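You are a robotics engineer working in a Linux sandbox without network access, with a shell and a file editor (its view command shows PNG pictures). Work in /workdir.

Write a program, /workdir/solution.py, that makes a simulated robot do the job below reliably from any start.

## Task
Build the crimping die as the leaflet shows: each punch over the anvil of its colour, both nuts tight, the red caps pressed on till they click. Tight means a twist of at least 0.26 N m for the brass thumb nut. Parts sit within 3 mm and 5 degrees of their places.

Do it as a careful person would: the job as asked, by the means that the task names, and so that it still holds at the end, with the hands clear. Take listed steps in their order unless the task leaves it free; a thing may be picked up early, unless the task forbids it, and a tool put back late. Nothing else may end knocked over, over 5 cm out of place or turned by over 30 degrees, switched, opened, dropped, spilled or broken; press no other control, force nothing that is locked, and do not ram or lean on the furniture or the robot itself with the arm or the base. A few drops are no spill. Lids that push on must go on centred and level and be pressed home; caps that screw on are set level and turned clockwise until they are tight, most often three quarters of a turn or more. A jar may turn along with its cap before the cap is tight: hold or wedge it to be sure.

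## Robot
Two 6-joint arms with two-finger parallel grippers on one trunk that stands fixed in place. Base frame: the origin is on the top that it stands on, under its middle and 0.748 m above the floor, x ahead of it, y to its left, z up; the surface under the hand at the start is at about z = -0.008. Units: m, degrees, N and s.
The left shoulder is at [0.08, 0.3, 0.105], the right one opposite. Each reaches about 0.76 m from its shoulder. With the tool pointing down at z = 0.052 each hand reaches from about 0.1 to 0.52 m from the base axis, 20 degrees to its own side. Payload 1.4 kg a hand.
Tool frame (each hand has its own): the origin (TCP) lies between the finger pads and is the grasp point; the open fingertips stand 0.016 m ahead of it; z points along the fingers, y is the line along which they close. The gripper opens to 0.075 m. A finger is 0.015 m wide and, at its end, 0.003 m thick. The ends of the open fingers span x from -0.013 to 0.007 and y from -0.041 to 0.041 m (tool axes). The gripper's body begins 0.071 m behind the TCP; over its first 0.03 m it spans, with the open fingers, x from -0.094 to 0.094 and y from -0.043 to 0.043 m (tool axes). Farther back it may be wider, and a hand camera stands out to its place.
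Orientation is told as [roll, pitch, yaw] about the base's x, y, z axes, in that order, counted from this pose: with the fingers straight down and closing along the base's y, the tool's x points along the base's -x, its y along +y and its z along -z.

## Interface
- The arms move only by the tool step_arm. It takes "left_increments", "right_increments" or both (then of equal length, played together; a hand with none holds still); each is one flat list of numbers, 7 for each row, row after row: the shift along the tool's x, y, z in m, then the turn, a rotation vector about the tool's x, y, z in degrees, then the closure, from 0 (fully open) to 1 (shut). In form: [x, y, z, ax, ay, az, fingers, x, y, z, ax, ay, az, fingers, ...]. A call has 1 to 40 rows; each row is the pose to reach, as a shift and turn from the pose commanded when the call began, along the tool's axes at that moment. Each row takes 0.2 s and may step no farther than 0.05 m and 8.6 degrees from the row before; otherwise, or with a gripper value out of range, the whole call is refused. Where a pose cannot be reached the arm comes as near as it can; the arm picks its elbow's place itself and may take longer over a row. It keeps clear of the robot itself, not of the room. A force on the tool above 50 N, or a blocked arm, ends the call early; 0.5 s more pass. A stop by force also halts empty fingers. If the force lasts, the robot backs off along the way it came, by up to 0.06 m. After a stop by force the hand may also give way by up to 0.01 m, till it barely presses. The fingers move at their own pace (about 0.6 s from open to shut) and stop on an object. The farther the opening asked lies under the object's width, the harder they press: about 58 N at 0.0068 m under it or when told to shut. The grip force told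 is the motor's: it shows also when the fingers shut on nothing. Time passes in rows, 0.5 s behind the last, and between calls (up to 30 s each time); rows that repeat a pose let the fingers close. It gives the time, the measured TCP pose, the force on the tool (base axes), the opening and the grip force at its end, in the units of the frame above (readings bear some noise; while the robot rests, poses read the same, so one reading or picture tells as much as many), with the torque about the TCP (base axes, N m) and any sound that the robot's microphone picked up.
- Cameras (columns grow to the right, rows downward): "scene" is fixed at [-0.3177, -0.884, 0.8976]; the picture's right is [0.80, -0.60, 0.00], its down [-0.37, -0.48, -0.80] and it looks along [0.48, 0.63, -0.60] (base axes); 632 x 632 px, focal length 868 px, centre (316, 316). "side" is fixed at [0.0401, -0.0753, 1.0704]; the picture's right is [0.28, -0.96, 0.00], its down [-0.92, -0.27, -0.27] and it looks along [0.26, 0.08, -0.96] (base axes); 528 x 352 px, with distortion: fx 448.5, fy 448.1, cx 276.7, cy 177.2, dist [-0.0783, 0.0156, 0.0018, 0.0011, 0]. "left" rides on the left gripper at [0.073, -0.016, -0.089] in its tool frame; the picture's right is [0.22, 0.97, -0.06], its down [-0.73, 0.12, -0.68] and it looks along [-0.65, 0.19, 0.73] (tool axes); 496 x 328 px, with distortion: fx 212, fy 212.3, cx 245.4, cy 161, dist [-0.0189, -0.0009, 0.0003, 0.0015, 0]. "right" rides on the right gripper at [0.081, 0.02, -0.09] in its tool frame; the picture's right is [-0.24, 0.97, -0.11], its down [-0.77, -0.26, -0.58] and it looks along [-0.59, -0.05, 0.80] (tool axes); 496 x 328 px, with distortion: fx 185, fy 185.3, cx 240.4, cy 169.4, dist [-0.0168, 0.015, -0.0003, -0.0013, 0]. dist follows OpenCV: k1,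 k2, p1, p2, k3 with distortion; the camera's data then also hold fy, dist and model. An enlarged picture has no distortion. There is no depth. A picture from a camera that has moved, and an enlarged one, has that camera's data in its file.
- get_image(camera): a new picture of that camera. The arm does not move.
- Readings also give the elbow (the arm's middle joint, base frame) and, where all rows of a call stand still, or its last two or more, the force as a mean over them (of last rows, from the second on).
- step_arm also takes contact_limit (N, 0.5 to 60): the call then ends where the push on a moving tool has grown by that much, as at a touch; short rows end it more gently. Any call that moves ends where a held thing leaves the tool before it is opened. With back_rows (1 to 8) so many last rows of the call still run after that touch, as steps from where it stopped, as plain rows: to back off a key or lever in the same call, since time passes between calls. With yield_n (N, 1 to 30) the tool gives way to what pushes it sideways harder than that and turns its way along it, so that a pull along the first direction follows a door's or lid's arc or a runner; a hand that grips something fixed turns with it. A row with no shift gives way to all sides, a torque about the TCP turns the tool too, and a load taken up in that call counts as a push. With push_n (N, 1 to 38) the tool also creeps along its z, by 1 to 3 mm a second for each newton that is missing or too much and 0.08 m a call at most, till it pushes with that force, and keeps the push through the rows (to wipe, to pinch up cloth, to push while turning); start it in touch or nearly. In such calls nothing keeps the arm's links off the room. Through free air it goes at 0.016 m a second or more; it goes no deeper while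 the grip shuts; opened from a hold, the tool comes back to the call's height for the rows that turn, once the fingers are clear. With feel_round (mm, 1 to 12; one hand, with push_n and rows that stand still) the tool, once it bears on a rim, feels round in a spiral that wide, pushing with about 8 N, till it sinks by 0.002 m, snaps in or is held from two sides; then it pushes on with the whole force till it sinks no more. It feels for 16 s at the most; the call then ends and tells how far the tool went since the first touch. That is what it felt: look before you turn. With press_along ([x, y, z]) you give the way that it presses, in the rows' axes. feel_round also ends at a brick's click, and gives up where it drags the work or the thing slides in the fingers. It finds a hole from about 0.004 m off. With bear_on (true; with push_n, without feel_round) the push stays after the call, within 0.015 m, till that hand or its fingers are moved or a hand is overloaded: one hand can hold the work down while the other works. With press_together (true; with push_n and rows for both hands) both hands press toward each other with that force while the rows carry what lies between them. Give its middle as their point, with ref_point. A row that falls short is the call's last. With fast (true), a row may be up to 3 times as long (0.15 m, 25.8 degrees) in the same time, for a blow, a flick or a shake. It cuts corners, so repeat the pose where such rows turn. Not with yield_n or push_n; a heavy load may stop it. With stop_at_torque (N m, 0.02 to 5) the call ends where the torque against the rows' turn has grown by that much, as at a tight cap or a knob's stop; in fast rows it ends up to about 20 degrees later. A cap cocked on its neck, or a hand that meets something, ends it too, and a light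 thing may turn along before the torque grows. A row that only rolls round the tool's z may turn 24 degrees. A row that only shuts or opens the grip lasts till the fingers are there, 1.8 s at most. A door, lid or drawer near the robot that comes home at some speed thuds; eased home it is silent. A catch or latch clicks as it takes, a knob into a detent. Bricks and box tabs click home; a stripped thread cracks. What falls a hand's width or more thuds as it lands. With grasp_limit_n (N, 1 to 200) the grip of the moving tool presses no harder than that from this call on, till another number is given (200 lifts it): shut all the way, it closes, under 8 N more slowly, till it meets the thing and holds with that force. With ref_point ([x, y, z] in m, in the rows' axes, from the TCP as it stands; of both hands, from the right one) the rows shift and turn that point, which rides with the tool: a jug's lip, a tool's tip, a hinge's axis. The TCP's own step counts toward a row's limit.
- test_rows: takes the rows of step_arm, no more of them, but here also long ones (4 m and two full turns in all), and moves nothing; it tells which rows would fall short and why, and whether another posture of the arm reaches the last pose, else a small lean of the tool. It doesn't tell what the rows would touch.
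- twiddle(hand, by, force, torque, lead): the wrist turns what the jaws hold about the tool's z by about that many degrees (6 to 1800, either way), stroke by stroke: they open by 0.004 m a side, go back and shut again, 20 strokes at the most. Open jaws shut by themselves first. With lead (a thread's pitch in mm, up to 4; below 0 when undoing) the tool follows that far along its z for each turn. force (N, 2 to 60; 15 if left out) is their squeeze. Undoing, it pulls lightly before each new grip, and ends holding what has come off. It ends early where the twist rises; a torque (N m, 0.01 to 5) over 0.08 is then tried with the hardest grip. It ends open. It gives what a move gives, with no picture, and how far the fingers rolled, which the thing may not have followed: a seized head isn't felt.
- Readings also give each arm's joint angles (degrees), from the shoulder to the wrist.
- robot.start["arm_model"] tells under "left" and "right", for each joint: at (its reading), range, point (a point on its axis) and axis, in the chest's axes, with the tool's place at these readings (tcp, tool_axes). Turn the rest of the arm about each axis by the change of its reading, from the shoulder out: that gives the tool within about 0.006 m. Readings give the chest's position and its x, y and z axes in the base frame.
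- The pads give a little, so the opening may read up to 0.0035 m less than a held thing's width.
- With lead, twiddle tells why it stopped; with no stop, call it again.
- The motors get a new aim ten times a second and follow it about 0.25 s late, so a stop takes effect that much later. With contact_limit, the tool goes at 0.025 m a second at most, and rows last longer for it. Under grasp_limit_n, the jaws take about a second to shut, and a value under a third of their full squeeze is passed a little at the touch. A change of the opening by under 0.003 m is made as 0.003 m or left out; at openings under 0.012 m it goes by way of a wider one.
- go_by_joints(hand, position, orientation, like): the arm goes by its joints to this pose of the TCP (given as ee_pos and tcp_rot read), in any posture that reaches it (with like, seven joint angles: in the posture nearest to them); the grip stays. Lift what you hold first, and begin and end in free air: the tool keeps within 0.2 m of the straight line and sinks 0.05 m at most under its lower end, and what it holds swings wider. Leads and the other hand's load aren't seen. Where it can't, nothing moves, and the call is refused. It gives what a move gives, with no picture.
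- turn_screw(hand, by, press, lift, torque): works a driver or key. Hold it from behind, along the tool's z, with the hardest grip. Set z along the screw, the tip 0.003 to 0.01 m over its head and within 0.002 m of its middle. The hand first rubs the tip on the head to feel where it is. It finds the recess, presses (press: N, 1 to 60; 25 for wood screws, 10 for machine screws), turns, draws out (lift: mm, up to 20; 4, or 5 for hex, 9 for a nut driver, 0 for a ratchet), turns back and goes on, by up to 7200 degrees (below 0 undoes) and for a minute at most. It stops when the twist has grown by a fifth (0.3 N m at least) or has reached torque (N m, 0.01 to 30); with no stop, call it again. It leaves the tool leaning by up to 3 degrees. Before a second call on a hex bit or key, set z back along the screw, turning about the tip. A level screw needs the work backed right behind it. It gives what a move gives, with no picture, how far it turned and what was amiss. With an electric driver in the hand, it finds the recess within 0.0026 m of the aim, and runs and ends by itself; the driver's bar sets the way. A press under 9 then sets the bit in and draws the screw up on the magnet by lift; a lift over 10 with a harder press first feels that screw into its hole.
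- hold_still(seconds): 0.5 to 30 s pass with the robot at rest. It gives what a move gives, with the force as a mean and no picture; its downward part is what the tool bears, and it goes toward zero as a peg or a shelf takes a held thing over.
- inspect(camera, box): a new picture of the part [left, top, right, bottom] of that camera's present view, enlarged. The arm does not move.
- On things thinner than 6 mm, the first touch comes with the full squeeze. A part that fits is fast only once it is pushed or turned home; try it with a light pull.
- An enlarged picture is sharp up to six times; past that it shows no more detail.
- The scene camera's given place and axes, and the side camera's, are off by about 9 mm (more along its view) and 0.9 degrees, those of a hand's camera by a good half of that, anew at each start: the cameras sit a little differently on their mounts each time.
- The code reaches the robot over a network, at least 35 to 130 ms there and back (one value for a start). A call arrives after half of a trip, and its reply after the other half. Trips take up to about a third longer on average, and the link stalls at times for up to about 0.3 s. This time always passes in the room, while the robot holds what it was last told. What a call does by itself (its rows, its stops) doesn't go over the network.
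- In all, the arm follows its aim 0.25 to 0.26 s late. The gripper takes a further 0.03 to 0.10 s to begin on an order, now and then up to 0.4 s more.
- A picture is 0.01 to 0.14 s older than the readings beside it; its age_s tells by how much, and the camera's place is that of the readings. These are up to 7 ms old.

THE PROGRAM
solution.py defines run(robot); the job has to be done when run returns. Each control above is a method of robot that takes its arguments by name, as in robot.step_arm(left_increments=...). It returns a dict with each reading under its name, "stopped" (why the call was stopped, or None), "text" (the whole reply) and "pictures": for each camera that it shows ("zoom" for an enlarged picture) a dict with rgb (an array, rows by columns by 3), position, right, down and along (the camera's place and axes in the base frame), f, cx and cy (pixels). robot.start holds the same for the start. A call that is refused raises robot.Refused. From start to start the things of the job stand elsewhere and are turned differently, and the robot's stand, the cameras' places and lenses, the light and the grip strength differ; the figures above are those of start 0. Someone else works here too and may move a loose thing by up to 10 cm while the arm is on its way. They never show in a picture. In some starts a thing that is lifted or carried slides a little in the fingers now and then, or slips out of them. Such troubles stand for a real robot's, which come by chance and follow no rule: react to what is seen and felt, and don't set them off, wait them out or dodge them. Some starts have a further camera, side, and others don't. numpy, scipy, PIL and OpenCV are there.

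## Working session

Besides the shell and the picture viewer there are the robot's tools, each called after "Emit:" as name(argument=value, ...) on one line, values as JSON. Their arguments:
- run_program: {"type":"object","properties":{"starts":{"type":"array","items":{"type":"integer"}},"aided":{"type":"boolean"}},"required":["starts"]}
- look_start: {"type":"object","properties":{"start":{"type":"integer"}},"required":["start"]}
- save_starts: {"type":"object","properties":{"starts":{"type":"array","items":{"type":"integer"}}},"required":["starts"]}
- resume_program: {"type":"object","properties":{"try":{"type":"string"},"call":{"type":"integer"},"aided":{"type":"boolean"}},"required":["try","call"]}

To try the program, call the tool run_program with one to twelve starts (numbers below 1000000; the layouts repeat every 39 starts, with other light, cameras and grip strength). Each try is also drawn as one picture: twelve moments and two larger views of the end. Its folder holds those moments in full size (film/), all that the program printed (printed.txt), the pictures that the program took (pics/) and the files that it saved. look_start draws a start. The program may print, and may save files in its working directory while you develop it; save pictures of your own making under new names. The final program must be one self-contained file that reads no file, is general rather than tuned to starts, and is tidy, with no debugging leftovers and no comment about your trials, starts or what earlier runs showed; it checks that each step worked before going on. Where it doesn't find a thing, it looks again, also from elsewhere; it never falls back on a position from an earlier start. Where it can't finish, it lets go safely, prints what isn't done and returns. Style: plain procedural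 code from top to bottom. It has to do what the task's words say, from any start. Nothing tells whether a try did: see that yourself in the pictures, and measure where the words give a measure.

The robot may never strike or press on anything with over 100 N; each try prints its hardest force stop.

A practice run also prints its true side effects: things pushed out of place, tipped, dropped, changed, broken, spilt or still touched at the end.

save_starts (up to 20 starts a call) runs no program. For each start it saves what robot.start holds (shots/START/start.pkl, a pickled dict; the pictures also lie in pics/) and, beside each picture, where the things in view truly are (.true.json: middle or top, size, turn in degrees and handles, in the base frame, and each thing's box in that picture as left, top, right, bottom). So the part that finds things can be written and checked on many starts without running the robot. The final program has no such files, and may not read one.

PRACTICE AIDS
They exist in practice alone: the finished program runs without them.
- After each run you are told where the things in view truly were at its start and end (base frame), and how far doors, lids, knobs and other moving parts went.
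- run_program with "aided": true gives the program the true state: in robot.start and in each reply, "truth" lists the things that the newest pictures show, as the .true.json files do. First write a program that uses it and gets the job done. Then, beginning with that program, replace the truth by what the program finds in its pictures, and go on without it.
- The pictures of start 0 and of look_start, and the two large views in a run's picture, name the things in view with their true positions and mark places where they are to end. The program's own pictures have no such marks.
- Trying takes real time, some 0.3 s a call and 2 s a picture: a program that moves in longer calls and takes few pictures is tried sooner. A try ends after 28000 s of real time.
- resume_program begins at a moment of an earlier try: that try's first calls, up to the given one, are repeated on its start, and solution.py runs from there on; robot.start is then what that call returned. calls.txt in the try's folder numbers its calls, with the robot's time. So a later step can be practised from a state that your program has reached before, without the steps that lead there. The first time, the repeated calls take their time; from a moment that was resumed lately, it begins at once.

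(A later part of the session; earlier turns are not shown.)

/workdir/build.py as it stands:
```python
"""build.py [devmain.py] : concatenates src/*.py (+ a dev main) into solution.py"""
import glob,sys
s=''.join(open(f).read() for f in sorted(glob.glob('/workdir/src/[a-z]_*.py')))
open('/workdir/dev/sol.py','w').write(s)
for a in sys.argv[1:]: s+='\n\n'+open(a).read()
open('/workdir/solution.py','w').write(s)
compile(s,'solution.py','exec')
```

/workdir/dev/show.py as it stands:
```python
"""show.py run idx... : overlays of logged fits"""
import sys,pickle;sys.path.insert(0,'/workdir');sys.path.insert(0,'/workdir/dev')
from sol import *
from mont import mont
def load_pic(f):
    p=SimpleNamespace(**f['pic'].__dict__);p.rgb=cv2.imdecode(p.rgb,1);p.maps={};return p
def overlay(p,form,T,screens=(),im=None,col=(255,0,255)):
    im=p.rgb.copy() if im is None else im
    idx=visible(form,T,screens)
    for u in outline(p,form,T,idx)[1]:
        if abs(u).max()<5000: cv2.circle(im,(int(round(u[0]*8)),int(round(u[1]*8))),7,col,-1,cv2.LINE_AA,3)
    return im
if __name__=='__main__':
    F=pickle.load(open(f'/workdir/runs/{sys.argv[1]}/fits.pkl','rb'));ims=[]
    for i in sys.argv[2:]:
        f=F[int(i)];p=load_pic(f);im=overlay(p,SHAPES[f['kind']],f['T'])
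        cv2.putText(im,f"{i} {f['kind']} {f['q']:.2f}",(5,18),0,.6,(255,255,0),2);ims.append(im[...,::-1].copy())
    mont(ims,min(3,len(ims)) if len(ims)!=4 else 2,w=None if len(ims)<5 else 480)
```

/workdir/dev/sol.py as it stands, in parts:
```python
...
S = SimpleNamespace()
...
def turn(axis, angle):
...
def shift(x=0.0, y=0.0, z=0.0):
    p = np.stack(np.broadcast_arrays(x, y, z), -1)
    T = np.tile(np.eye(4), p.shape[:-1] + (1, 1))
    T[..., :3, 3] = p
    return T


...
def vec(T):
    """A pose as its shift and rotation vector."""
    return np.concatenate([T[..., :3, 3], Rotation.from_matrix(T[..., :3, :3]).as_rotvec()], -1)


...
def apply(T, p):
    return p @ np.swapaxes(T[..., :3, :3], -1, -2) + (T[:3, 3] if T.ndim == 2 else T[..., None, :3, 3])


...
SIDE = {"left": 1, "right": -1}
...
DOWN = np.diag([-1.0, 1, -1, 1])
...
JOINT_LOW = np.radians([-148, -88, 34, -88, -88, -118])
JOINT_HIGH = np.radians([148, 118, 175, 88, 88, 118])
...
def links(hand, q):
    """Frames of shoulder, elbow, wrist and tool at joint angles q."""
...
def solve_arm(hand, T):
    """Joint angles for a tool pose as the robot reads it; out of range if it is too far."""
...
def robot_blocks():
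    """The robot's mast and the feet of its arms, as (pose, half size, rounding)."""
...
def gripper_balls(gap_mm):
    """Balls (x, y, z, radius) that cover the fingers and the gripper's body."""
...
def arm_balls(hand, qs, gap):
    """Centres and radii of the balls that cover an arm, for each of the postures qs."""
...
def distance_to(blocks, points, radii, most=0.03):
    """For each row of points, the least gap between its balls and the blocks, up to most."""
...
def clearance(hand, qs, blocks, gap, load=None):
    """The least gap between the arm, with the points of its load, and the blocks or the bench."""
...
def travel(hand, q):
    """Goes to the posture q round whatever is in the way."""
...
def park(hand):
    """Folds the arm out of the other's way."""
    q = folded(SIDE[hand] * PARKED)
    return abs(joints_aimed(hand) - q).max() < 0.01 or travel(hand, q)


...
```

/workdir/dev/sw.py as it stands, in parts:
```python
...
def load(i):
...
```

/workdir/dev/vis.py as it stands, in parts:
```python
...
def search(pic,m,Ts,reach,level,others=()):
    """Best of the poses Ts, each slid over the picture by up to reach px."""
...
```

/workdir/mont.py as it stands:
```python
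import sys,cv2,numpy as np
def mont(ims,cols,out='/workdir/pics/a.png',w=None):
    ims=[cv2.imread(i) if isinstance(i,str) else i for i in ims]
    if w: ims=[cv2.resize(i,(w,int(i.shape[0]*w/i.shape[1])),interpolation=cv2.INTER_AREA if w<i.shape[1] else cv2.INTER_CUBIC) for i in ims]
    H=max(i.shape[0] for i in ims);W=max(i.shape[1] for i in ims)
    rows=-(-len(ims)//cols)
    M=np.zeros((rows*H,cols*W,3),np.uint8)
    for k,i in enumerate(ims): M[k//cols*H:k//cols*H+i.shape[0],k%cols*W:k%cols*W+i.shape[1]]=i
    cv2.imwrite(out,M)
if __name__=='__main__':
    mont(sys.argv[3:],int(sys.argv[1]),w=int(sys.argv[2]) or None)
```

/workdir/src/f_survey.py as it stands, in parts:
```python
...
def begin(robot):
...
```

View /workdir/pics/a.png

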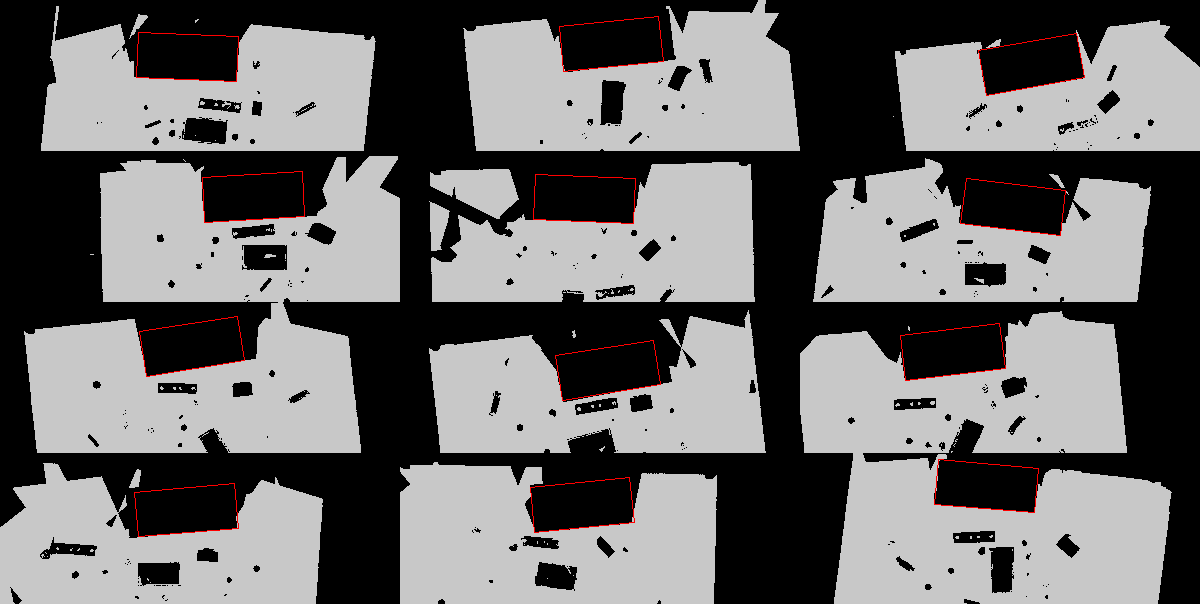

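View /workdir/pics/b.png

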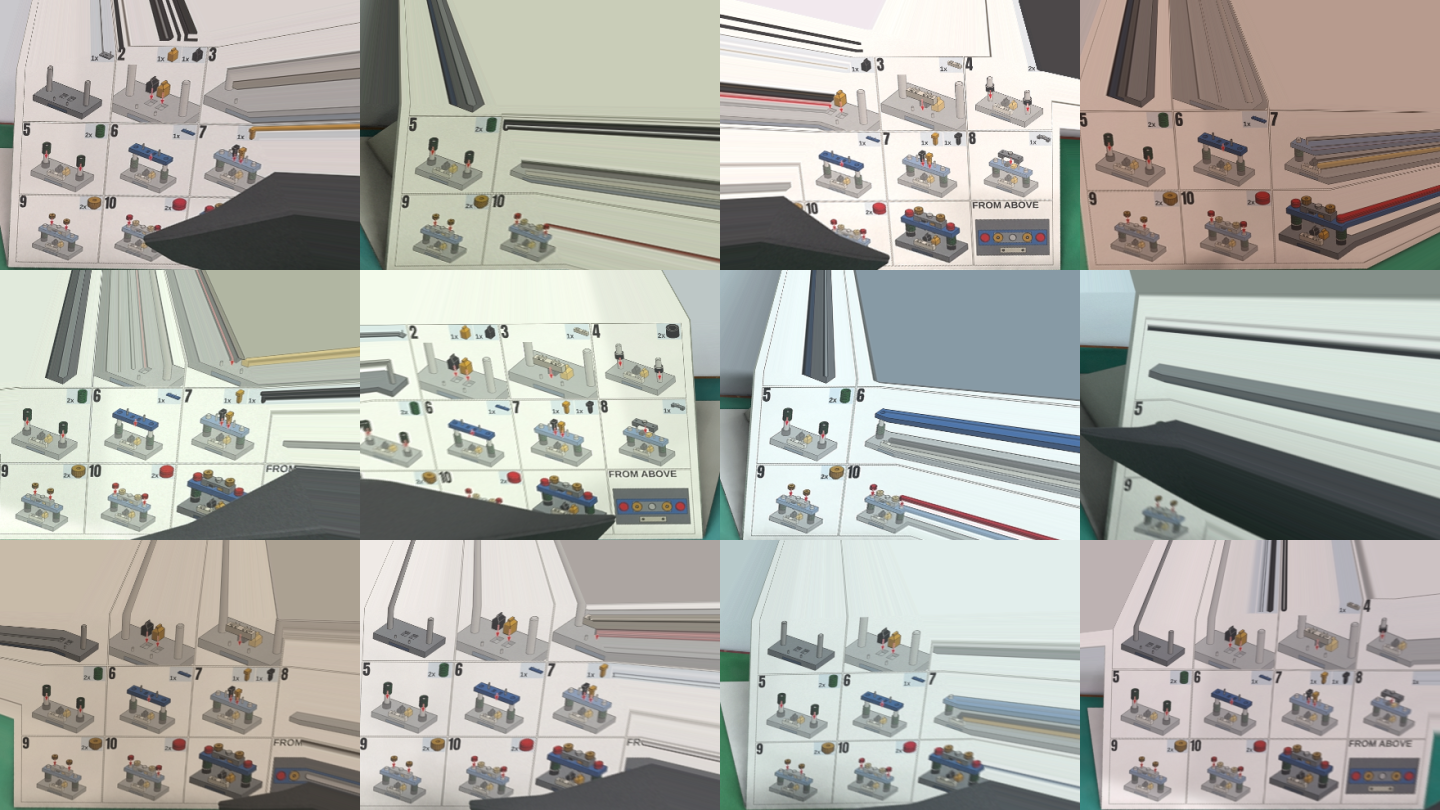

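```bash
cd /workdir; grep -h "out of reach" runs/028_start5/log.txt | head -3; cat > dev/m_self.py <<'E'
def run(robot):
    begin(robot); out=[]; R=np.random.default_rng(1)
    hand='left'; park('right'); travel(hand,np.radians([-30,10,80,80,0,0]))
    while len(out)<500:
        target=np.array([0.06,0.3]) if len(out)%3 else np.zeros(2)
        a=R.uniform(-2,2) if len(out)%3 else R.uniform(-0.8,1.9); d=np.array([np.cos(a),np.sin(a)])
        z=R.choice([0.008,0.015,0.03,0.06,0.11,0.15]); M=turn(2,R.uniform(-np.pi,np.pi))@DOWN@turn(1,-np.radians(R.choice([-20,-10,0,0,7,14,21,35])))
        r=np.linspace(0.25,0.055,40); T=shift(*(target+r[:,None]*d).T,z)@M
        q=solve_arm(hand,T); ok=(np.minimum(q-JOINT_LOW,JOINT_HIGH-q).min(-1)>0); n=np.argmin(np.r_[ok,False])
        if n<15 or clearance(hand,q[n-1:n],robot_blocks(),0.075)[0]>0.02: continue
        rows=vec(inv(S.aim[hand])@T[:n]); rows[:,3:]=np.degrees(rows[:,3:])
        try: t=robot.test_rows(left_increments=np.c_[rows,np.full(n,0.5)].ravel().tolist())
        except robot.Refused as e: t={'text':'REFUSED '+str(e)}
        out.append((target,T[:n],{k:v for k,v in t.items() if k!='pictures'}))
    pickle.dump((out,S.bracket),open('self.pkl','wb'))
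E
python3 build.py dev/harness.py dev/m_self.py
```

```text
377   TEXT step_arm left hand out of reach, approached as far as the arm can: row 2 (row 2: the arm would meet the robot's body; short by 0.007 m and 1.0 degrees)
378   TEXT step_arm left hand out of reach, approached as far as the arm can: row 2 (row 2: the arm would meet the robot's body; short by 0.008 m and 0.0 degrees)
384   TEXT step_arm left hand out of reach, approached as far as the arm can: row 8 (row 8: the arm would meet the robot's body; short by 0.005 m and 7.0 degrees)
```

Emit:
run_program(starts=[5])

```text
start 5: the program ran to its end; ended at 36 s after 506 calls; force stops 0; side effects: none; picture: runs/030_start5/film.png
truly, at the start (base frame, m): die shoe middle [0.238, 0.134, 0.046], turned 157.0 degrees; black anvil middle [0.387, 0.019, 0.012], turned -56.0 degrees; black punch middle [0.081, 0.04, 0.016], turned 129.0 degrees; gold anvil middle [0.234, 0.285, 0.012], turned 50.0 degrees; gold punch middle [0.42, -0.153, 0.016], turned -24.0 degrees; stop collar middle [0.453, 0.053, 0.004], turned 29.0 degrees; green die spring middle [0.144, 0.273, 0.013], turned -161.0 degrees; stop collar middle [0.194, -0.251, 0.004], turned 0.0 degrees; green die spring middle [0.229, 0.228, 0.013], turned 64.0 degrees; blue punch plate middle [0.396, 0.332, 0.017], turned 92.0 degrees; clamp bridge middle [0.309, -0.071, 0.01], turned 141.0 degrees; brass thumb nut middle [0.25, -0.162, 0.004], turned 41.0 degrees; red pillar cap middle [0.249, 0.358, 0.002], turned -64.0 degrees; brass thumb nut middle [0.33, 0.588, 0.004], turned 84.0 degrees; red pillar cap middle [0.341, 0.201, 0.002], turned -131.0 degrees; leaflet middle [0.605, 0.18, 0.124], turned -84.0 degrees
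truly, at the end (base frame, m): die shoe middle [0.238, 0.134, 0.046], turned 157.0 degrees; black anvil middle [0.387, 0.019, 0.012], turned -56.0 degrees; black punch middle [0.081, 0.04, 0.016], turned 129.0 degrees; gold anvil middle [0.234, 0.285, 0.012], turned 50.0 degrees; gold punch middle [0.42, -0.153, 0.016], turned -24.0 degrees; stop collar middle [0.453, 0.053, 0.004], turned 29.0 degrees; green die spring middle [0.144, 0.273, 0.013], turned -161.0 degrees; stop collar middle [0.194, -0.251, 0.004], turned 0.0 degrees; green die spring middle [0.229, 0.228, 0.013], turned 64.0 degrees; blue punch plate middle [0.396, 0.332, 0.017], turned 92.0 degrees; clamp bridge middle [0.309, -0.071, 0.01], turned 141.0 degrees; red pillar cap middle [0.249, 0.358, 0.002], turned -64.0 degrees; brass thumb nut middle [0.33, 0.588, 0.004], turned 84.0 degrees; red pillar cap middle [0.341, 0.201, 0.002], turned -131.0 degrees; leaflet middle [0.605, 0.18, 0.124], turned -84.0 degrees; wooden punch block middle [0.453, -0.061, 0.015], turned -72.0 degrees
```

```bash
cd /workdir && python3 -c "
import pickle,glob
o,b=pickle.load(open(sorted(glob.glob('runs/*/self.pkl'))[-1],'rb'))
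for x in o[:6]: print(len(x[1]),str(x[2])[:600])"
```

```text
40 {'stopped': None, 'text': 'every row is in reach', 'every row is in reach': ''}
40 {'stopped': None, 'text': "left hand would fall short: row 26, 27, 28, 29, 30, 31, 32, 33, 34, 35, 36, 37, 38, 39, 40 (row 26: the arm would meet the robot's body; short by 0.007 m and 0.0 degrees; no clear posture reaches the last pose from here)", 'left hand would fall short': "row 26, 27, 28, 29, 30, 31, 32, 33, 34, 35, 36, 37, 38, 39, 40 (row 26: the arm would meet the robot's body; short by 0.007 m and 0.0 degrees; no clear posture reaches the last pose from here)"}
40 {'stopped': None, 'text': "left hand would fall short: row 18, 19, 20, 21, 22, 23, 24, 25, 26, 27, 28, 29, 30, 31, 32, 33, 34, 35, 36, 37, 38, 39, 40 (row 18: the arm would meet the robot's body; short by 0.006 m and 0.0 degrees; no clear posture reaches the last pose from here)", 'left hand would fall short': "row 18, 19, 20, 21, 22, 23, 24, 25, 26, 27, 28, 29, 30, 31, 32, 33, 34, 35, 36, 37, 38, 39, 40 (row 18: the arm would meet the robot's body; short by 0.006 m and 0.0 degrees; no clear posture reaches the last pose from here)"}
38 {'stopped': None, 'text': 'every row is in reach', 'every row is in reach': ''}
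40 {'stopped': None, 'text': 'left hand would fall short: row 1, 2, 3, 4, 5, 6, 7, 8, 9, 10, 11, 12, 13, 14, 15, 16, 17, 18, 19, 20, 21, 22, 23, 24, 25, 26, 27, 28, 29, 30, 31, 32, 33, 34, 35, 36, 37, 38, 39, 40 (row 1: joint 6 at its end (1 is at the shoulder); short by 0.23 m and 95.0 degrees; no clear posture reaches the last pose from here)', 'left hand would fall short': 'row 1, 2, 3, 4, 5, 6, 7, 8, 9, 10, 11, 12, 13, 14, 15, 16, 17, 18, 19, 20, 21, 22, 23, 24, 25, 26, 27, 28, 29, 30, 31, 32, 33, 34, 35, 36, 37, 38, 39, 40 (row 1: joint 6 at its end (1 is at the shoulder); short by 0.23 m an
34 {'stopped': None, 'text': "left hand would fall short: row 1, 2, 3, 4, 5, 6, 30, 31, 32, 33, 34 (row 1: the arm would meet the robot's body; short by 0.031 m and 1.0 degrees; no clear posture reaches the last pose from here)", 'left hand would fall short': "row 1, 2, 3, 4, 5, 6, 30, 31, 32, 33, 34 (row 1: the arm would meet the robot's body; short by 0.031 m and 1.0 degrees; no clear posture reaches the last pose from here)"}
```

```bash
cd /workdir && cat > dev/self.py <<'E'
import sys,re;sys.path[:0]=['/workdir/dev']
from offl import *
o,S.bracket=pickle.load(open('/workdir/runs/030_start5/self.pkl','rb'));S.errors={h:np.zeros(17) for h in SIDE}
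ok=[];bad=[]
for target,T,r in o:
    t=r['text'];q=solve_arm('left',T)
    if t.startswith('REF'): continue
    rows=[] if 'every' in t else [int(x) for x in re.findall(r'\d+',t.split('(')[0])]
    if 1 in rows: continue
    n=rows[0]-1 if rows else len(T)
    ok+=list(q[:n])
    if rows and 'body' in t: bad.append((q[n],target[1]>0))
    elif rows: print(t[-150:]) if len(sys.argv)>1 else 0
ok=np.array(ok);own=np.array([b[1] for b in bad]);bad=np.array([b[0] for b in bad]);print(len(ok),len(bad))
import sol;sol.SAG=0*sol.SAG
def gaps(q):
    P,r=arm_balls('left',q,0.0375);return P[:,:-2],r[:-2]
if __name__=='__main__':
    B=robot_blocks()[:6]
    P,r=gaps(bad);G=np.array([distance_to([b],P,r,.2) for b in B]).T*1000
    Q,_=gaps(ok);H=np.array([distance_to([b],Q,r,.2) for b in B]).T*1000
    for k in range(6): print(k,'ok min',np.sort(H[:,k])[[0,5,20,50]].round(),'bad',np.sort(G[G.argmin(1)==k,k]).round().astype(int).tolist())
E
python3 dev/self.py
```

```text
9655 331
0 ok min [-17. -12.  -6.   0.] bad [-21, -21, -15, -12, -10, -10, -9, -7, -5, -4, -4, -3, -3, -1, -1, 0, 1, 1, 1, 1, 2, 2, 2, 2, 2, 3, 4]
1 ok min [-25. -21. -19. -14.] bad [-30, -26, -26, -26, -24, -24, -22, -21, -17, -16, -14, -14, -14, -13, -13, -12, -11, -9, -9, -9, -9, -9, -9, -9, -9, -9, -8, -8, -7, -6, -5, -5, -4, -4, -4, -4, -3, -3, -2, -2, -2, -1, -1, -1, 0, 1, 1, 2, 3, 32]
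2 ok min [-26. -23. -17. -12.] bad [-30, -30, -29, -28, -28, -28, -27, -26, -26, -22, -21, -21, -20, -19, -19, -19, -18, -18, -17, -16, -15, -15, -12, -11, -8, -5, 1, 6]
3 ok min [-4. -4. -3. 10.] bad [-4, -3, -3, -3, -2, 5, 8, 11, 11, 11, 15, 16, 16, 17, 18, 18, 18, 19, 20, 20, 20, 20, 20, 20, 21, 21, 22, 22, 24, 24, 25, 26, 27, 27, 32, 35, 40, 43, 46, 48]
4 ok min [ 8. 16. 25. 31.] bad []
5 ok min [-20. -16. -10.  -6.] bad [-21, -20, -19, -18, -18, -17, -16, -15, -15, -14, -14, -13, -13, -12, -12, -11, -11, -11, -11, -10, -10, -10, -10, -10, -9, -9, -9, -9, -9, -9, -9, -8, -8, -8, -8, -7, -7, -7, -7, -7, -6, -6, -6, -6, -6, -6, -6, -5, -5, -4, -3, -3, -2, -2, -2, -2, -2, -1, -1, -1, -1, 0, 0, 0, 0, 1, 1, 1, 2, 2, 3, 3, 4, 4, 4, 4, 4, 5, 5, 6, 6, 6, 7, 7, 7, 8, 8, 8, 8, 8, 8, 8, 9, 9, 9, 9, 9, 10, 10, 10, 10, 10, 10, 10, 11, 11, 11, 11, 12, 12, 12, 13, 13, 13, 14, 14, 15, 15, 15, 15, 15, 16, 16, 16, 16, 16, 16, 16, 16, 17, 17, 17, 17, 17, 17, 17, 18, 18, 19, 19, 19, 19, 19, 19, 19, 19, 19, 19, 20, 20, 20, 20, 20, 20, 20, 21, 21, 21, 21, 22, 22, 22, 23, 23, 23, 23, 23, 23, 24, 24, 24, 24, 25, 25, 25, 28, 29, 29, 29, 31, 31, 36, 37, 37, 45, 45]
```

```bash
cd /workdir && cat > /tmp/a.py <<'E'
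import sys;sys.path[:0]=['/workdir/dev']
from self import *
# occupancy: free space swept by ok poses (per group of balls), in r,z about own foot
P,r=gaps(bad[own]);Q,_=gaps(ok);ng=len(gripper_balls(38));nf=(gripper_balls(38)[:,3]==0).sum()
groups=dict(fingers=np.arange(nf),body=np.arange(nf,ng-4),motor=np.arange(ng-4,ng),cam=np.arange(ng,ng+7),wrist=np.arange(ng+7,ng+9),fore=np.arange(ng+9,len(r)))
for g,idx in groups.items():
    d=norm(Q[:,idx,:2]-[.06,.3],axis=2)-r[idx];z=Q[:,idx,2]
    print(g,'ok min r by z',[(int(a*1000),int(1000*d[(z>a)&(z<a+.02)].min())) for a in np.arange(0,.34,.02) if ((z>a)&(z<a+.02)).any()])
T=links('left',bad[own])[3]
G=distance_to(robot_blocks()[3:6],P,r,.2)
for k in np.argsort(-G)[:24]:
    s=''
    for g,idx in groups.items():
        d=norm(P[k,idx,:2]-[.06,.3],axis=1)-r[idx];j=d.argmin();s+=' %s %d@%d'%(g,d[j]*1000,P[k,idx[j],2]*1000)
    print(int(G[k]*1000),np.degrees(bad[own][k]).round().astype(int),s)
E
python3 /tmp/a.py
```

```text
9655 331
fingers ok min r by z [(0, 60), (20, 55), (40, 61), (60, 68), (80, 63), (100, 61), (120, 59), (140, 46), (160, 50), (180, 42), (200, 38), (220, 79), (240, 109)]
body ok min r by z [(40, 109), (60, 85), (80, 62), (100, 66), (120, 69), (140, 70), (160, 69), (180, 39), (200, 62), (220, 28), (240, 57), (260, 91)]
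motor ok min r by z [(80, 139), (100, 98), (120, 83), (140, 88), (160, 75), (180, 68), (200, 74), (220, 55), (240, 47), (260, 33), (280, 19), (300, 8), (320, 32)]
cam ok min r by z [(40, 83), (60, 50), (80, 46), (100, 50), (120, 43), (140, 37), (160, 35), (180, -6), (200, -4), (220, -12), (240, -2), (260, 22)]
wrist ok min r by z [(120, 185), (140, 174), (160, 152), (180, 141), (200, 116), (220, 80), (240, 60), (260, 34), (280, 33), (300, 54), (320, 54)]
fore ok min r by z [(220, 201), (240, 32), (260, -37), (280, -48), (300, -49), (320, -49)]
47 [-56 -19 149  51  10 -86]  fingers 114@69 body 111@87 motor 125@119 cam 154@134 wrist 111@251 fore -27@338
45 [ 93  -1 128  72  -8  23]  fingers 117@53 body 133@136 motor 172@152 cam 111@193 wrist 198@277 fore -36@375
45 [105 -26 138  70 -21 -97]  fingers 106@125 body 103@145 motor 117@182 cam 146@173 wrist 106@310 fore -45@333
44 [ 82 -26 139  66   0 -76]  fingers 105@123 body 102@142 motor 121@173 cam 136@176 wrist 106@306 fore -44@332
42 [ 72 -19 148  50  10 -92]  fingers 117@65 body 114@85 motor 128@176 cam 163@134 wrist 113@251 fore -29@338
40 [-60 -21 146  56 -10  82]  fingers 113@86 body 110@105 motor 124@134 cam 151@149 wrist 112@266 fore -30@321
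36 [-67 -24 138  66   0  38]  fingers 94@124 body 96@143 motor 128@174 cam 105@169 wrist 113@306 fore -36@334
36 [-64 -24 138  66   0  47]  fingers 94@123 body 96@142 motor 128@173 cam 122@176 wrist 113@306 fore -37@334
35 [ 54 -27 140  67   0 -69]  fingers 95@124 body 93@143 motor 116@174 cam 120@169 wrist 101@306 fore -49@330
34 [-53 -34 157  31  24  39]  fingers 134@64 body 124@86 motor 110@182 cam 110@55 wrist 62@248 fore -34@281
32 [ 50 -27 149  57   7  86]  fingers 95@81 body 92@99 motor 106@191 cam 133@135 wrist 90@265 fore -45@313
31 [-48 -27 151  57   0 -92]  fingers 92@78 body 89@97 motor 103@128 cam 136@135 wrist 88@261 fore -43@311
30 [ 72 -30 130  80   0  -4]  fingers 88@100 body 84@193 motor 105@224 cam -2@219 wrist 90@356 fore -37@346
29 [-70 -30 130  80   0  -6]  fingers 87@100 body 83@193 motor 105@254 cam -7@219 wrist 90@356 fore -37@346
29 [-57 -35 131  77   0  -2]  fingers 92@172 body 85@193 motor 95@286 cam 1@208 wrist 71@359 fore -30@347
28 [ 57 -29 148  61   0  79]  fingers 89@94 body 86@113 motor 102@144 cam 126@151 wrist 87@276 fore -39@315
28 [-49 -29 147  64 -20  85]  fingers 89@95 body 86@115 motor 100@180 cam 133@174 wrist 87@281 fore -38@317
27 [ 47 -20 153  47  20 -90]  fingers 106@47 body 103@65 motor 117@161 cam 152@129 wrist 102@236 fore -31@310
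26 [-58 -18 154  44  20 -92]  fingers 108@36 body 105@58 motor 119@154 cam 157@122 wrist 103@229 fore -30@335
25 [ 83 -10 138  59   7 -42]  fingers 115@94 body 119@110 motor 154@134 cam 88@153 wrist 156@265 fore -28@350
25 [-52 -30 147  64  20 -87]  fingers 86@92 body 83@115 motor 97@180 cam 131@174 wrist 83@281 fore -34@315
24 [ 67 -21 146  52  -6 -62]  fingers 109@77 body 108@98 motor 131@191 cam 111@113 wrist 112@265 fore -30@320
24 [ 34 -31 147  64  14  94]  fingers 85@98 body 82@119 motor 96@180 cam 126@147 wrist 82@281 fore -33@315
24 [ 35 -30 147  65  21  95]  fingers 85@95 body 82@115 motor 96@180 cam 124@143 wrist 84@280 fore -35@315
```

```bash
cd /workdir && cat > /tmp/a.py <<'E'
import sys;sys.path[:0]=['/workdir/dev']
from self import *
import matplotlib;matplotlib.use('Agg');import matplotlib.pyplot as plt
P,r=gaps(bad);Q,_=gaps(ok)
fig,ax=plt.subplots(1,3,figsize=(16,5.5))
F=Q[::2,r==0].reshape(-1,3)-[.06,.3,0]
Tb=links('left',bad)[3][:,:3,3]-[.06,.3,0]
m=abs(F[:,0])<.03;ax[0].plot(F[m,1],F[m,2],',');ax[0].set_xlim(-.42,.2)
m=abs(F[:,1])<.03;ax[1].plot(F[m,0],F[m,2],',');ax[1].set_xlim(-.05,.2)
m=abs(F[:,2]-.035)<.02;ax[2].plot(F[m,0],F[m,1],',');ax[2].set_xlim(-.15,.25);ax[2].set_ylim(-.42,.2)
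m=Tb[:,2]<.04;ax[2].plot(Tb[m,0],Tb[m,1],'r.')
for a in ax: a.set_aspect(1);a.grid()
plt.tight_layout();plt.savefig('/workdir/pics/a.png',dpi=80)
E
python3 /tmp/a.py
```

```text
9655 331Traceback (most recent call last):
  File "/tmp/a.py", line 3, in <module>
    import matplotlib;matplotlib.use('Agg');import matplotlib.pyplot as plt
    ^^^^^^^^^^^^^^^^^
ModuleNotFoundError: No module named 'matplotlib'
```

View /workdir/pics/a.png

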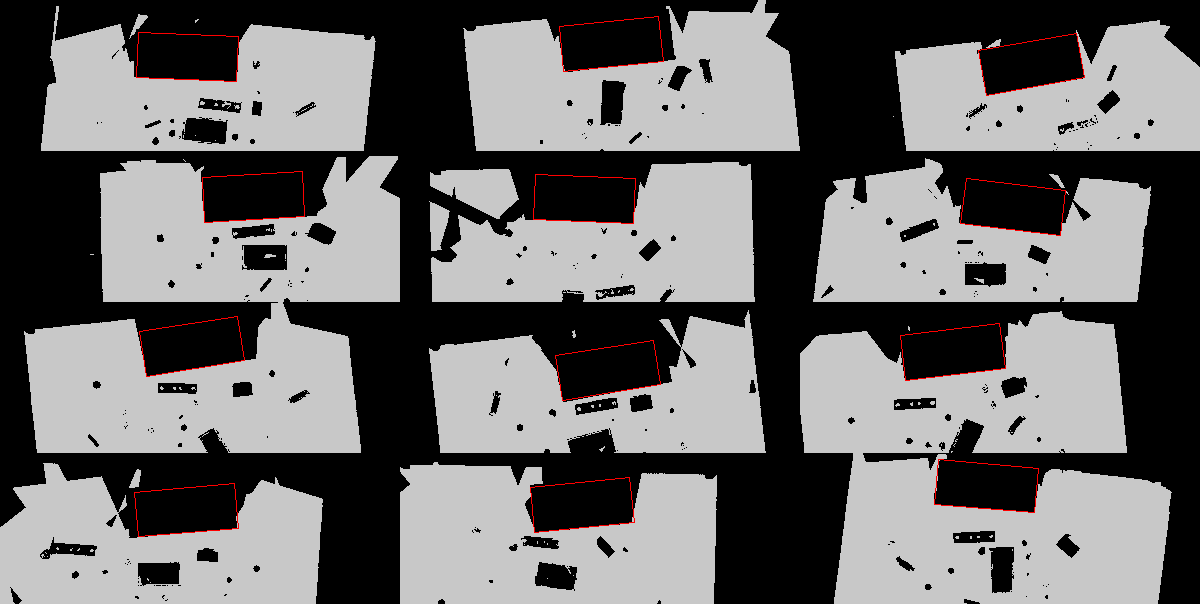

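```bash
cd /workdir && cat > dev/self2.py <<'E'
import sys;sys.path[:0]=['/workdir/dev']
from self import *
from scipy.optimize import least_squares
# boundary postures: half a step before first bad
B=[];last=[]
for target,T,r in o:
    t=r['text']
    if t.startswith('REF'): continue
    rows=[] if 'every' in t else [int(x) for x in re.findall(r'\d+',t.split('(')[0])]
    if 1 in rows: continue
    q=solve_arm('left',T);n=rows[0]-1 if rows else len(T)
    if rows and 'body' in t: B.append((q[n]+q[n-1])/2)
    else: last.append(q[n-1])
B=np.array(B);q=np.vstack([B,last]);isb=np.arange(len(q))<len(B)
P,r=gaps(q);P=P[:,:-5]*1000;r=r[:-5]*1000;ng=len(gripper_balls(38));nf=(gripper_balls(38)[:,3]==0).sum()
grp=np.zeros(len(r),int);grp[nf:]=1;grp[ng-4:]=2;grp[ng:]=3;grp[ng+7:]=4
sh,el,_,_=links('left',q);U=sh@turn(1,q[:,1]);PU=apply(inv(U),P/1000)*1000;PS=apply(inv(sh),P/1000)*1000;PF=P-[60,300,0]
def box_(p,h,rr):
    d=abs(p)-np.array(h)+rr;return norm(np.maximum(d,0),axis=-1)+np.minimum(d.max(-1),0)-rr
def cyl(p,R,top):
    a=np.hypot(p[...,0],p[...,1])-R;b=p[...,2]-top;return np.hypot(np.maximum(a,0),np.maximum(b,0))+np.minimum(np.maximum(a,b),0)
def model(x):
    rr=r+np.r_[0,x[:4]][grp]
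    D=[box_(PF,x[4:7],x[7]),box_(PF,[50,105,x[8]],8),box_(PS-[x[9],0,0],x[10:13],x[13]),box_(PU-[x[14],0,130],[x[15],x[16],160],x[17]),
       cyl(P,x[18],x[19]),cyl(P,x[20],x[21]),cyl(apply(inv(shift(x[22],0,390)@turn(1,x[23]/300)),P),x[24],320)]
    return np.array([(d-rr).min(1) for d in D])
x0=np.array([0,0,0,0, 55,105,70,15,15,-10,50,55,50,25,0,35,40,20,62,65,45,120,-110,-108,30.])
best=None;R=np.random.default_rng(0)
for k in range(6):
    f=lambda x:np.r_[np.where(isb,model(x).min(0),np.minimum(model(x).min(0),0)),(x-x0)*.05]
    s=least_squares(f,x0+R.normal(0,6,len(x0))*(k>0),loss='soft_l1',f_scale=3,max_nfev=25)
    if best is None or s.cost<best.cost: best=s
x=best.x;print(best.cost,x.round().astype(int).tolist());D=model(x)
for k in range(len(D)):
    v=D.min(0)[isb&(D.argmin(0)==k)];print(k,len(v),np.percentile(v,[0,10,50,90,100]) if len(v) else '')
print(np.sort(D.min(0)[~isb])[:10])
E
time python3 dev/self2.py
```

```text
9655 331
2703.4561196330137 [2, -6, -16, -10, 41, 109, 77, -7, -5, -5, 59, 33, 36, -47, 7, 38, 54, 32, 64, 64, 47, 99, -110, -95, 35]
0 62 [-28.5   -9.95   0.59   9.    18.61]
1 0 
2 130 [-17.59  -6.51   0.42   5.64  12.34]
3 35 [-9.64 -5.08 -0.25  5.46 10.47]
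4 46 [-20.52  -9.22   1.1    3.88   5.74]
5 28 [-17.75  -7.92   0.53   2.88   4.62]
6 30 [-10.55  -5.29  -0.23   8.13  14.33]
[-21.81 -12.3  -10.91  -6.3   -1.43  -1.25  -0.4    0.09   0.13   0.78]
real	3m46.512s
user	3m33.870s
sys	0m24.259s
```

```bash
cd /workdir && cat > dev/qs.py <<'E'
import sys,re,glob,collections
import numpy as np
D=collections.defaultdict(list)
for d in sorted(sum((glob.glob(f'/workdir/runs/{a}*') for a in sys.argv[1:]),[])):
    prev=''
    for l in open(d+'/log.txt'):
        m=re.search(r'fit#\d+ (.*) q (\S+) shown (\S+)',l)
        if m: D[m[1].replace('black ','b').replace('gold ','g')+(' pick' if 'JOB' in prev else '')].append((float(m[2]),float(m[3])))
        if 'TEXT' not in l: prev=l
for k in sorted(D): v=np.array(D[k]);print('%-14s'%k,len(v),'q',np.sort(v[:,0])[:4],np.median(v[:,0]).round(2),'shown',v[:,1].min())
E
python3 dev/qs.py 026 027 028; sed -n 1,30p runs/028_start6/log.txt | cut -c1-200
```

```text
anvil          32 q [0.51 0.56 0.57 0.58] 0.71 shown 1.0
banvil         3 q [0.85 0.89 0.92] 0.89 shown 0.78
banvil held    6 q [0.85 0.85 0.87 0.88] 0.88 shown 0.72
banvil pick    5 q [0.23 0.24 0.86 0.89] 0.86 shown 1.0
bpunch         2 q [0.84 0.96] 0.9 shown 0.5
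bpunch held    4 q [0.81 0.86 0.89 0.95] 0.88 shown 0.73
bpunch pick    2 q [0.86 0.89] 0.88 shown 1.0
bridge         18 q [0.1  0.13 0.13 0.13] 0.16 shown 0.68
bridge held    4 q [0.65 0.78 0.84 0.85] 0.81 shown 0.81
bridge pick    2 q [0.71 0.84] 0.77 shown 1.0
cap            16 q [0.   0.8  0.81 0.83] 0.9 shown 0.0
collar         18 q [0.65 0.67 0.75 0.77] 0.88 shown 0.47
collar held    12 q [0.6  0.64 0.69 0.78] 0.88 shown 0.7
collar pick    6 q [0.79 0.87 0.89 0.9 ] 0.9 shown 1.0
ganvil         3 q [0.88 0.92 0.93] 0.92 shown 0.61
ganvil held    6 q [0.86 0.87 0.91 0.93] 0.92 shown 0.49
ganvil pick    3 q [0.9  0.93 0.97] 0.93 shown 1.0
gpunch         2 q [0.72 0.99] 0.86 shown 0.52
gpunch held    4 q [0.81 0.87 0.93 0.94] 0.9 shown 0.63
gpunch pick    2 q [0.78 0.94] 0.86 shown 1.0
guide          19 q [0.64 0.71 0.71 0.72] 0.78 shown 0.72
guide held     6 q [0.76 0.77 0.78 0.78] 0.78 shown 0.65
guide pick     3 q [0.79 0.82 0.86] 0.82 shown 1.0
nut            10 q [0.58 0.6  0.61 0.63] 0.64 shown 1.0
nut held       8 q [0.62 0.65 0.65 0.66] 0.66 shown 0.68
nut pick       4 q [0.67 0.68 0.72 0.72] 0.7 shown 1.0
plate          42 q [0.43 0.44 0.49 0.56] 0.88 shown 0.05
plate held     4 q [0.76 0.82 0.88 0.89] 0.85 shown 0.83
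plate pick     4 q [0.54 0.55 0.9  0.92] 0.73 shown 0.29
punch          32 q [0.64 0.65 0.66 0.68] 0.82 shown 1.0
shoe           122 q [0.   0.   0.69 0.76] 0.92 shown 0.0
spring         22 q [0.08 0.68 0.7  0.71] 0.82 shown 0.34
spring held    12 q [0.47 0.72 0.72 0.73] 0.74 shown 0.69
spring pick    6 q [0.73 0.74 0.78 0.81] 0.8 shown 1.0
240 [] 16
240 CHECKPOINT surveyed
240 JOB black anvil left 1.400609405136046 0.015654844967712203 0.0
242   fit#0 black anvil q 0.89 shown 1.00 [ 0.31 -0.51 -0.16 -0.13  0.18  0.26]
248   fit#1 black anvil held q 0.87 shown 0.72 [ 0.1   0.95  0.5  -0.07 -0.4   0.02]
249 width 0.0147 57.1
251   fit#2 black anvil held q 0.91 shown 0.72 [ 0.11 -0.06  0.06 -0.12 -0.38 -0.09]
252   fit#3 shoe q 0.93 shown 0.88 [-0.18  0.01  0.29  0.01 -0.15  0.07]
253   fit#4 shoe q 0.69 shown 0.05 [ 0.1  -0.02 -0.01  0.   -0.   -0.01]
254    at [ 0.6   0.33 11.16] lag 0.1 [-0.2, 0.8, 0.7]
255    at [ 0.59 -0.41 10.56] lag -1.0 [0.2, 0.4, 0.2]
256    at [0.66 0.18 3.37] lag -0.3 [-0.3, -0.4, 0.8]
257    at [ 0.55 -0.1  -0.22] lag 1.5 [0.4, 0.5, 1.7]
260   fit#5 black anvil q 0.85 shown 0.78 [ 1.01 -1.45  0.2  -1.01  0.26  0.  ]
260    seat [ 1.01 -1.45  0.2 ]
260 CHECKPOINT black anvil
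260 JOB gold anvil left 1.8435049464113826 0.02152541183060428 14.0
262   fit#6 gold anvil q 0.90 shown 1.00 [ 0.04  1.96 -0.14  0.01  0.21 -0.04]
268   fit#7 gold anvil held q 0.87 shown 0.74 [ 0.51  0.02 -0.08 -0.21  0.61  0.03]
269 width 0.0206 57.5
271   fit#8 gold anvil held q 0.94 shown 0.71 [ 0.02  0.05  0.25 -0.07 -0.8   0.21]
272   fit#9 shoe q 0.92 shown 0.62 [ 1.13 -0.4   0.39  0.02 -0.02 -0.08]
273   fit#10 shoe q 0.88 shown 0.14 [-0.03 -0.06  0.03 -0.03 -0.   -0.01]
274    at [-0.35 -1.67 12.07] lag 1.2 [-0.1, 0.8, -0.4]
275    at [ 0.29  1.74 10.98] lag 0.3 [0.5, -0.3, 0.1]
276    at [-0.4  0.1  3.7] lag 1.1 [-0.7, 0.1, 1.2]
277    at [-0.01  0.19 -0.69] lag 2.4 [0.4, -0.7, 1.8]
280   fit#11 gold anvil q 0.88 shown 0.81 [ 0.07 -0.27 -0.05  0.08  0.44 -0.1 ]
280    seat [ 0.07 -0.27 -0.05]
280 CHECKPOINT gold anvil
```

```bash
cd /workdir && cat dev/m_nut.py; grep -v fit runs/029_start8/log.txt | cut -c1-110 | head -50; grep -h TEXT runs/02[678]*/log.txt | sed 's/[0-9.]\+/N/g' | sort | uniq -c | sort -rn | cut -c1-260 | head
```

```text
def run(robot):
    restore(robot,'/workdir/runs/028_start8/ck_508.pkl')
    job=S.steps[11];nut=job.thing
    hand,stroke=plan_strokes(nut);S.reading=robot.start;S.closure[hand]=1;take_aim(hand)
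    def rep(a):
        q=joints_now(hand);W=np.linalg.solve(jacobian(hand,q).T,STIFFNESS*(q-joints_aimed(hand)))
        tr=S.robot.get_image(camera=hand)['truth']
        n=[x for x in tr if 'nut' in x['name'] and x['centre'][2]>.05][0];sh=[x for x in tr if 'shoe' in x['name'] or 'bridge' in x['name']]
        log(a,mm(inv(nut.pose)@tool_now(hand))[:3].round(1),'yaw %.0f'%np.degrees(yaw_of(tool_now(hand)@DOWN)),n['yaw'],n['tilt'],[x['yaw'] for x in sh],S.reading[hand+'_ft_force'],S.reading[hand+'_ft_torque'],np.degrees(q-joints_aimed(hand)).round(1),S.reading[hand+'_width'])
    stroke=up(stroke,0.001+0.002);rep('start')
    set_fingers(hand,0.035);glide(hand,stroke[0]);glide(hand,stroke[1]);rep('open');set_fingers(hand,0);rep('shut')
    for pose in np.vstack([tool_line(a, b, 1, 2.6) for a, b in zip(stroke[1:12], stroke[2:13])]):
        follow(hand,[pose]);rep('draw')
    push(hand,0);rep('relax');set_fingers(hand,0.035);rep('open')
510 start [-0.8  1.3 19.7] yaw 151 -173.0 0 [2.0, 2.0] [0.1, 0.2, -0.1] [0.04, 0.01, -0.02] [-0.  0. -0.  0.  
514 open [-0.7 -0.3 23. ] yaw 159 -173.0 0 [2.0, 3.0] [-1.1, -2.5, -0.1] [0.03, -0.01, 0.0] [ 0.  -0.   0.   0
516 shut [-0.2  0.1 23.5] yaw 159 -173.0 0 [2.0, 2.0] [-1.8, -0.7, 0.1] [-0.02, -0.03, -0.03] [-0.  -0.1 -0.  
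518 draw [-0.3  1.  23.4] yaw 157 -174.0 0 [2.0, 2.0] [-2.7, -3.0, 0.7] [0.05, -0.08, 0.21] [ 0.   0.1 -0.3  0
520 draw [-0.6  1.3 23.6] yaw 155 -176.0 0 [2.0, 2.0] [0.8, -1.7, -0.4] [-0.08, 0.1, 0.21] [ 0.2 -0.1 -0.   0.
522 draw [-0.6  1.4 23.4] yaw 153 -178.0 0 [2.0, 2.0] [-0.7, -0.5, 0.1] [0.08, -0.02, 0.3] [ 0.1  0.1 -0.2  0.
524 draw [ 0.   0.8 23.3] yaw 151 180.0 0 [2.0, 2.0] [-3.6, -5.9, -0.2] [0.1, -0.17, 0.35] [-0.   0.  -0.1  0.
526 draw [ 0.6  0.6 23.6] yaw 148 178.0 0 [2.0, 2.0] [3.1, 4.6, 2.6] [0.02, 0.08, 0.33] [-0.  -0.1  0.   0.2 -
528 draw [ 0.2  0.8 23.4] yaw 146 178.0 0 [2.0, 2.0] [-0.3, -1.7, -0.1] [-0.1, 0.04, 0.34] [ 0.1 -0.2  0.2  0.
530 draw [ 0.3  0.3 23.3] yaw 143 178.0 0 [2.0, 2.0] [-3.6, -6.3, -0.7] [0.02, -0.07, 0.3] [-0.  -0.3  0.4 -0.
532 draw [ 0.5  0.4 23.6] yaw 140 178.0 0 [2.0, 2.0] [1.5, 2.4, 0.5] [-0.07, 0.11, 0.3] [ 0.  -0.2  0.2 -0.1 -
534 draw [-0.   0.8 23.4] yaw 137 178.0 0 [2.0, 2.0] [-0.9, -2.0, 0.0] [0.02, 0.01, 0.15] [ 0.1 -0.1  0.   0. 
536 draw [-0.2  0.9 23.7] yaw 135 178.0 0 [2.0, 2.0] [0.2, 0.4, 0.3] [-0.04, 0.05, 0.15] [ 0.2 -0.2  0.1 -0.  
538 draw [-0.4  1.  23.6] yaw 133 178.0 0 [2.0, 2.0] [-1.5, -1.7, -0.1] [0.02, 0.09, 0.19] [ 0.2 -0.2  0.2 -0.
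540 draw [-0.6  1.7 23.9] yaw 131 177.0 0 [2.0, 2.0] [3.8, 4.8, 2.9] [-0.1, 0.1, 0.35] [ 0.3 -0.1 -0.   0.1 -0
542 draw [-0.4  1.7 23.7] yaw 129 176.0 0 [2.0, 2.0] [3.6, 4.9, 3.0] [-0.07, -0.02, 0.39] [ 0.3 -0.2  0.1  0.1
544 draw [-0.4  1.5 23.5] yaw 127 174.0 0 [2.0, 2.0] [0.0, -1.4, -0.4] [-0.09, 0.15, 0.35] [ 0.3 -0.4  0.5 -0.
546 draw [-0.3  1.5 23.3] yaw 124 172.0 0 [2.0, 2.0] [-0.7, -2.4, -1.0] [-0.02, 0.06, 0.42] [ 0.3 -0.3  0.3 -0
548 draw [-0.4  2.  23.6] yaw 122 171.0 0 [2.0, 2.0] [4.6, 5.4, 2.9] [-0.04, 0.12, 0.51] [ 0.4 -0.2  0.1  0.1 
550 draw [-0.4  1.8 23.4] yaw 120 170.0 0 [2.0, 2.0] [0.1, -2.8, -0.3] [-0.03, 0.14, 0.5] [ 0.4 -0.3  0.3  0. 
552 draw [-0.3  2.  23.2] yaw 118 168.0 0 [2.0, 2.0] [-0.6, -2.5, 0.2] [0.04, 0.13, 0.51] [ 0.5 -0.2  0.2  0.1
554 draw [-0.2  1.9 23.3] yaw 115 166.0 0 [2.0, 1.0] [-1.6, -1.7, 1.0] [0.04, 0.06, 0.54] [ 0.4 -0.2  0.2  0.1
556 draw [ 0.   2.1 23.5] yaw 113 166.0 0 [2.0, 1.0] [-0.1, -2.3, -0.3] [-0.03, 0.12, 0.51] [ 0.4 -0.2  0.2 -0
558 draw [-0.1  2.4 23.3] yaw 110 165.0 0 [2.0, 1.0] [-1.3, -2.8, -0.1] [-0.01, 0.12, 0.45] [ 0.5  0.1 -0.2  0
560 draw [ 0.1  2.5 23.4] yaw 107 165.0 0 [2.0, 1.0] [0.7, 0.4, 0.2] [0.03, 0.11, 0.37] [ 0.4  0.  -0.2  0.1 -
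562 draw [ 0.   2.1 23.4] yaw 104 165.0 0 [2.0, 1.0] [-1.2, -1.5, 0.6] [-0.03, 0.18, 0.33] [ 0.4 -0.2  0.1 -0.
564 draw [ 0.   1.9 23.4] yaw 101 165.0 0 [2.0, 1.0] [-1.6, -3.4, -0.1] [-0.01, 0.13, 0.28] [ 0.4 -0.4  0.5 -0
566 draw [ 0.4  1.4 23.3] yaw 98 165.0 0 [2.0, 1.0] [-2.8, -2.4, 0.0] [-0.04, 0.07, 0.27] [ 0.2 -0.2  0.2 -0.3
568 draw [ 0.4  0.5 23.2] yaw 95 165.0 0 [2.0, 1.0] [-1.4, -1.8, 0.2] [-0.02, 0.01, 0.11] [ 0.1 -0.2  0.3 -0.3
570 draw [ 0.4  0.5 23.1] yaw 92 165.0 0 [2.0, 1.0] [-2.2, -3.4, 0.1] [0.02, 0.0, 0.12] [ 0.1 -0.2  0.3 -0.3 -
572 draw [ 0.5  0.5 23.1] yaw 90 165.0 0 [2.0, 1.0] [-1.9, -2.4, -0.1] [0.02, 0.03, 0.18] [ 0.2 -0.2  0.3 -0.3
574 draw [ 0.6  0.5 23.1] yaw 89 165.0 0 [2.0, 1.0] [-1.3, -2.3, -0.4] [-0.01, 0.09, 0.26] [ 0.2 -0.5  0.7 -0.
576 draw [ 0.8  1.2 23.6] yaw 87 165.0 0 [2.0, 1.0] [3.9, 3.4, 2.9] [0.01, 0.1, 0.58] [ 0.3 -0.3  0.3 -0.3 -0.
578 draw [ 0.7  1.  23.3] yaw 85 165.0 0 [2.0, 1.0] [0.2, 0.1, 0.8] [-0.05, 0.1, 0.51] [ 0.4 -0.5  0.6 -0.5  0
580 draw [ 0.8  1.3 23.5] yaw 83 164.0 0 [2.0, 1.0] [3.3, 6.0, 4.0] [-0.05, -0.12, 0.6] [ 0.4 -0.1 -0.  -0.  -
582 draw [ 0.6  0.6 23.2] yaw 80 164.0 0 [2.0, 1.0] [-3.2, -4.3, -0.2] [-0.03, 0.04, 0.51] [ 0.4 -0.3  0.4 -0.
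584 relax [ 0.7  1.  23.4] yaw 80 164.0 0 [2.0, 2.0] [2.4, 2.1, 2.0] [-0.06, 0.09, -0.01] [ 0.1 -0.   0.  -0.1
586 open [-0.3 -0.4 21.5] yaw 80 164.0 0 [2.0, 2.0] [-3.1, -4.4, -1.2] [0.03, 0.0, 0.02] [ 0.  -0.1  0.6 -0.2 
     14 N   TEXT step_arm right hand out of reach, approached as far as the arm can: row N (row N: the arm would meet the robot's body; short by N m and N degrees)
      4 N   TEXT step_arm left hand out of reach, approached as far as the arm can: row N (row N: the arm would meet the robot's body; short by N m and N degrees)
      3 N   TEXT step_arm right hand out of reach, approached as far as the arm can: row N (row N: joint N at its end (N is at the shoulder); short by N m and N degrees)
      1 N   TEXT step_arm stopped in row N (right hand): the torque grew by the amount asked; the commanded pose is now the measured one
      1 N   TEXT step_arm stopped in row N (left hand): the torque grew by the amount asked; the commanded pose is now the measured one
      1 N   TEXT step_arm left hand out of reach, approached as far as the arm can: row N (row N: the arm would meet the other arm; short by N m and N degrees)
```

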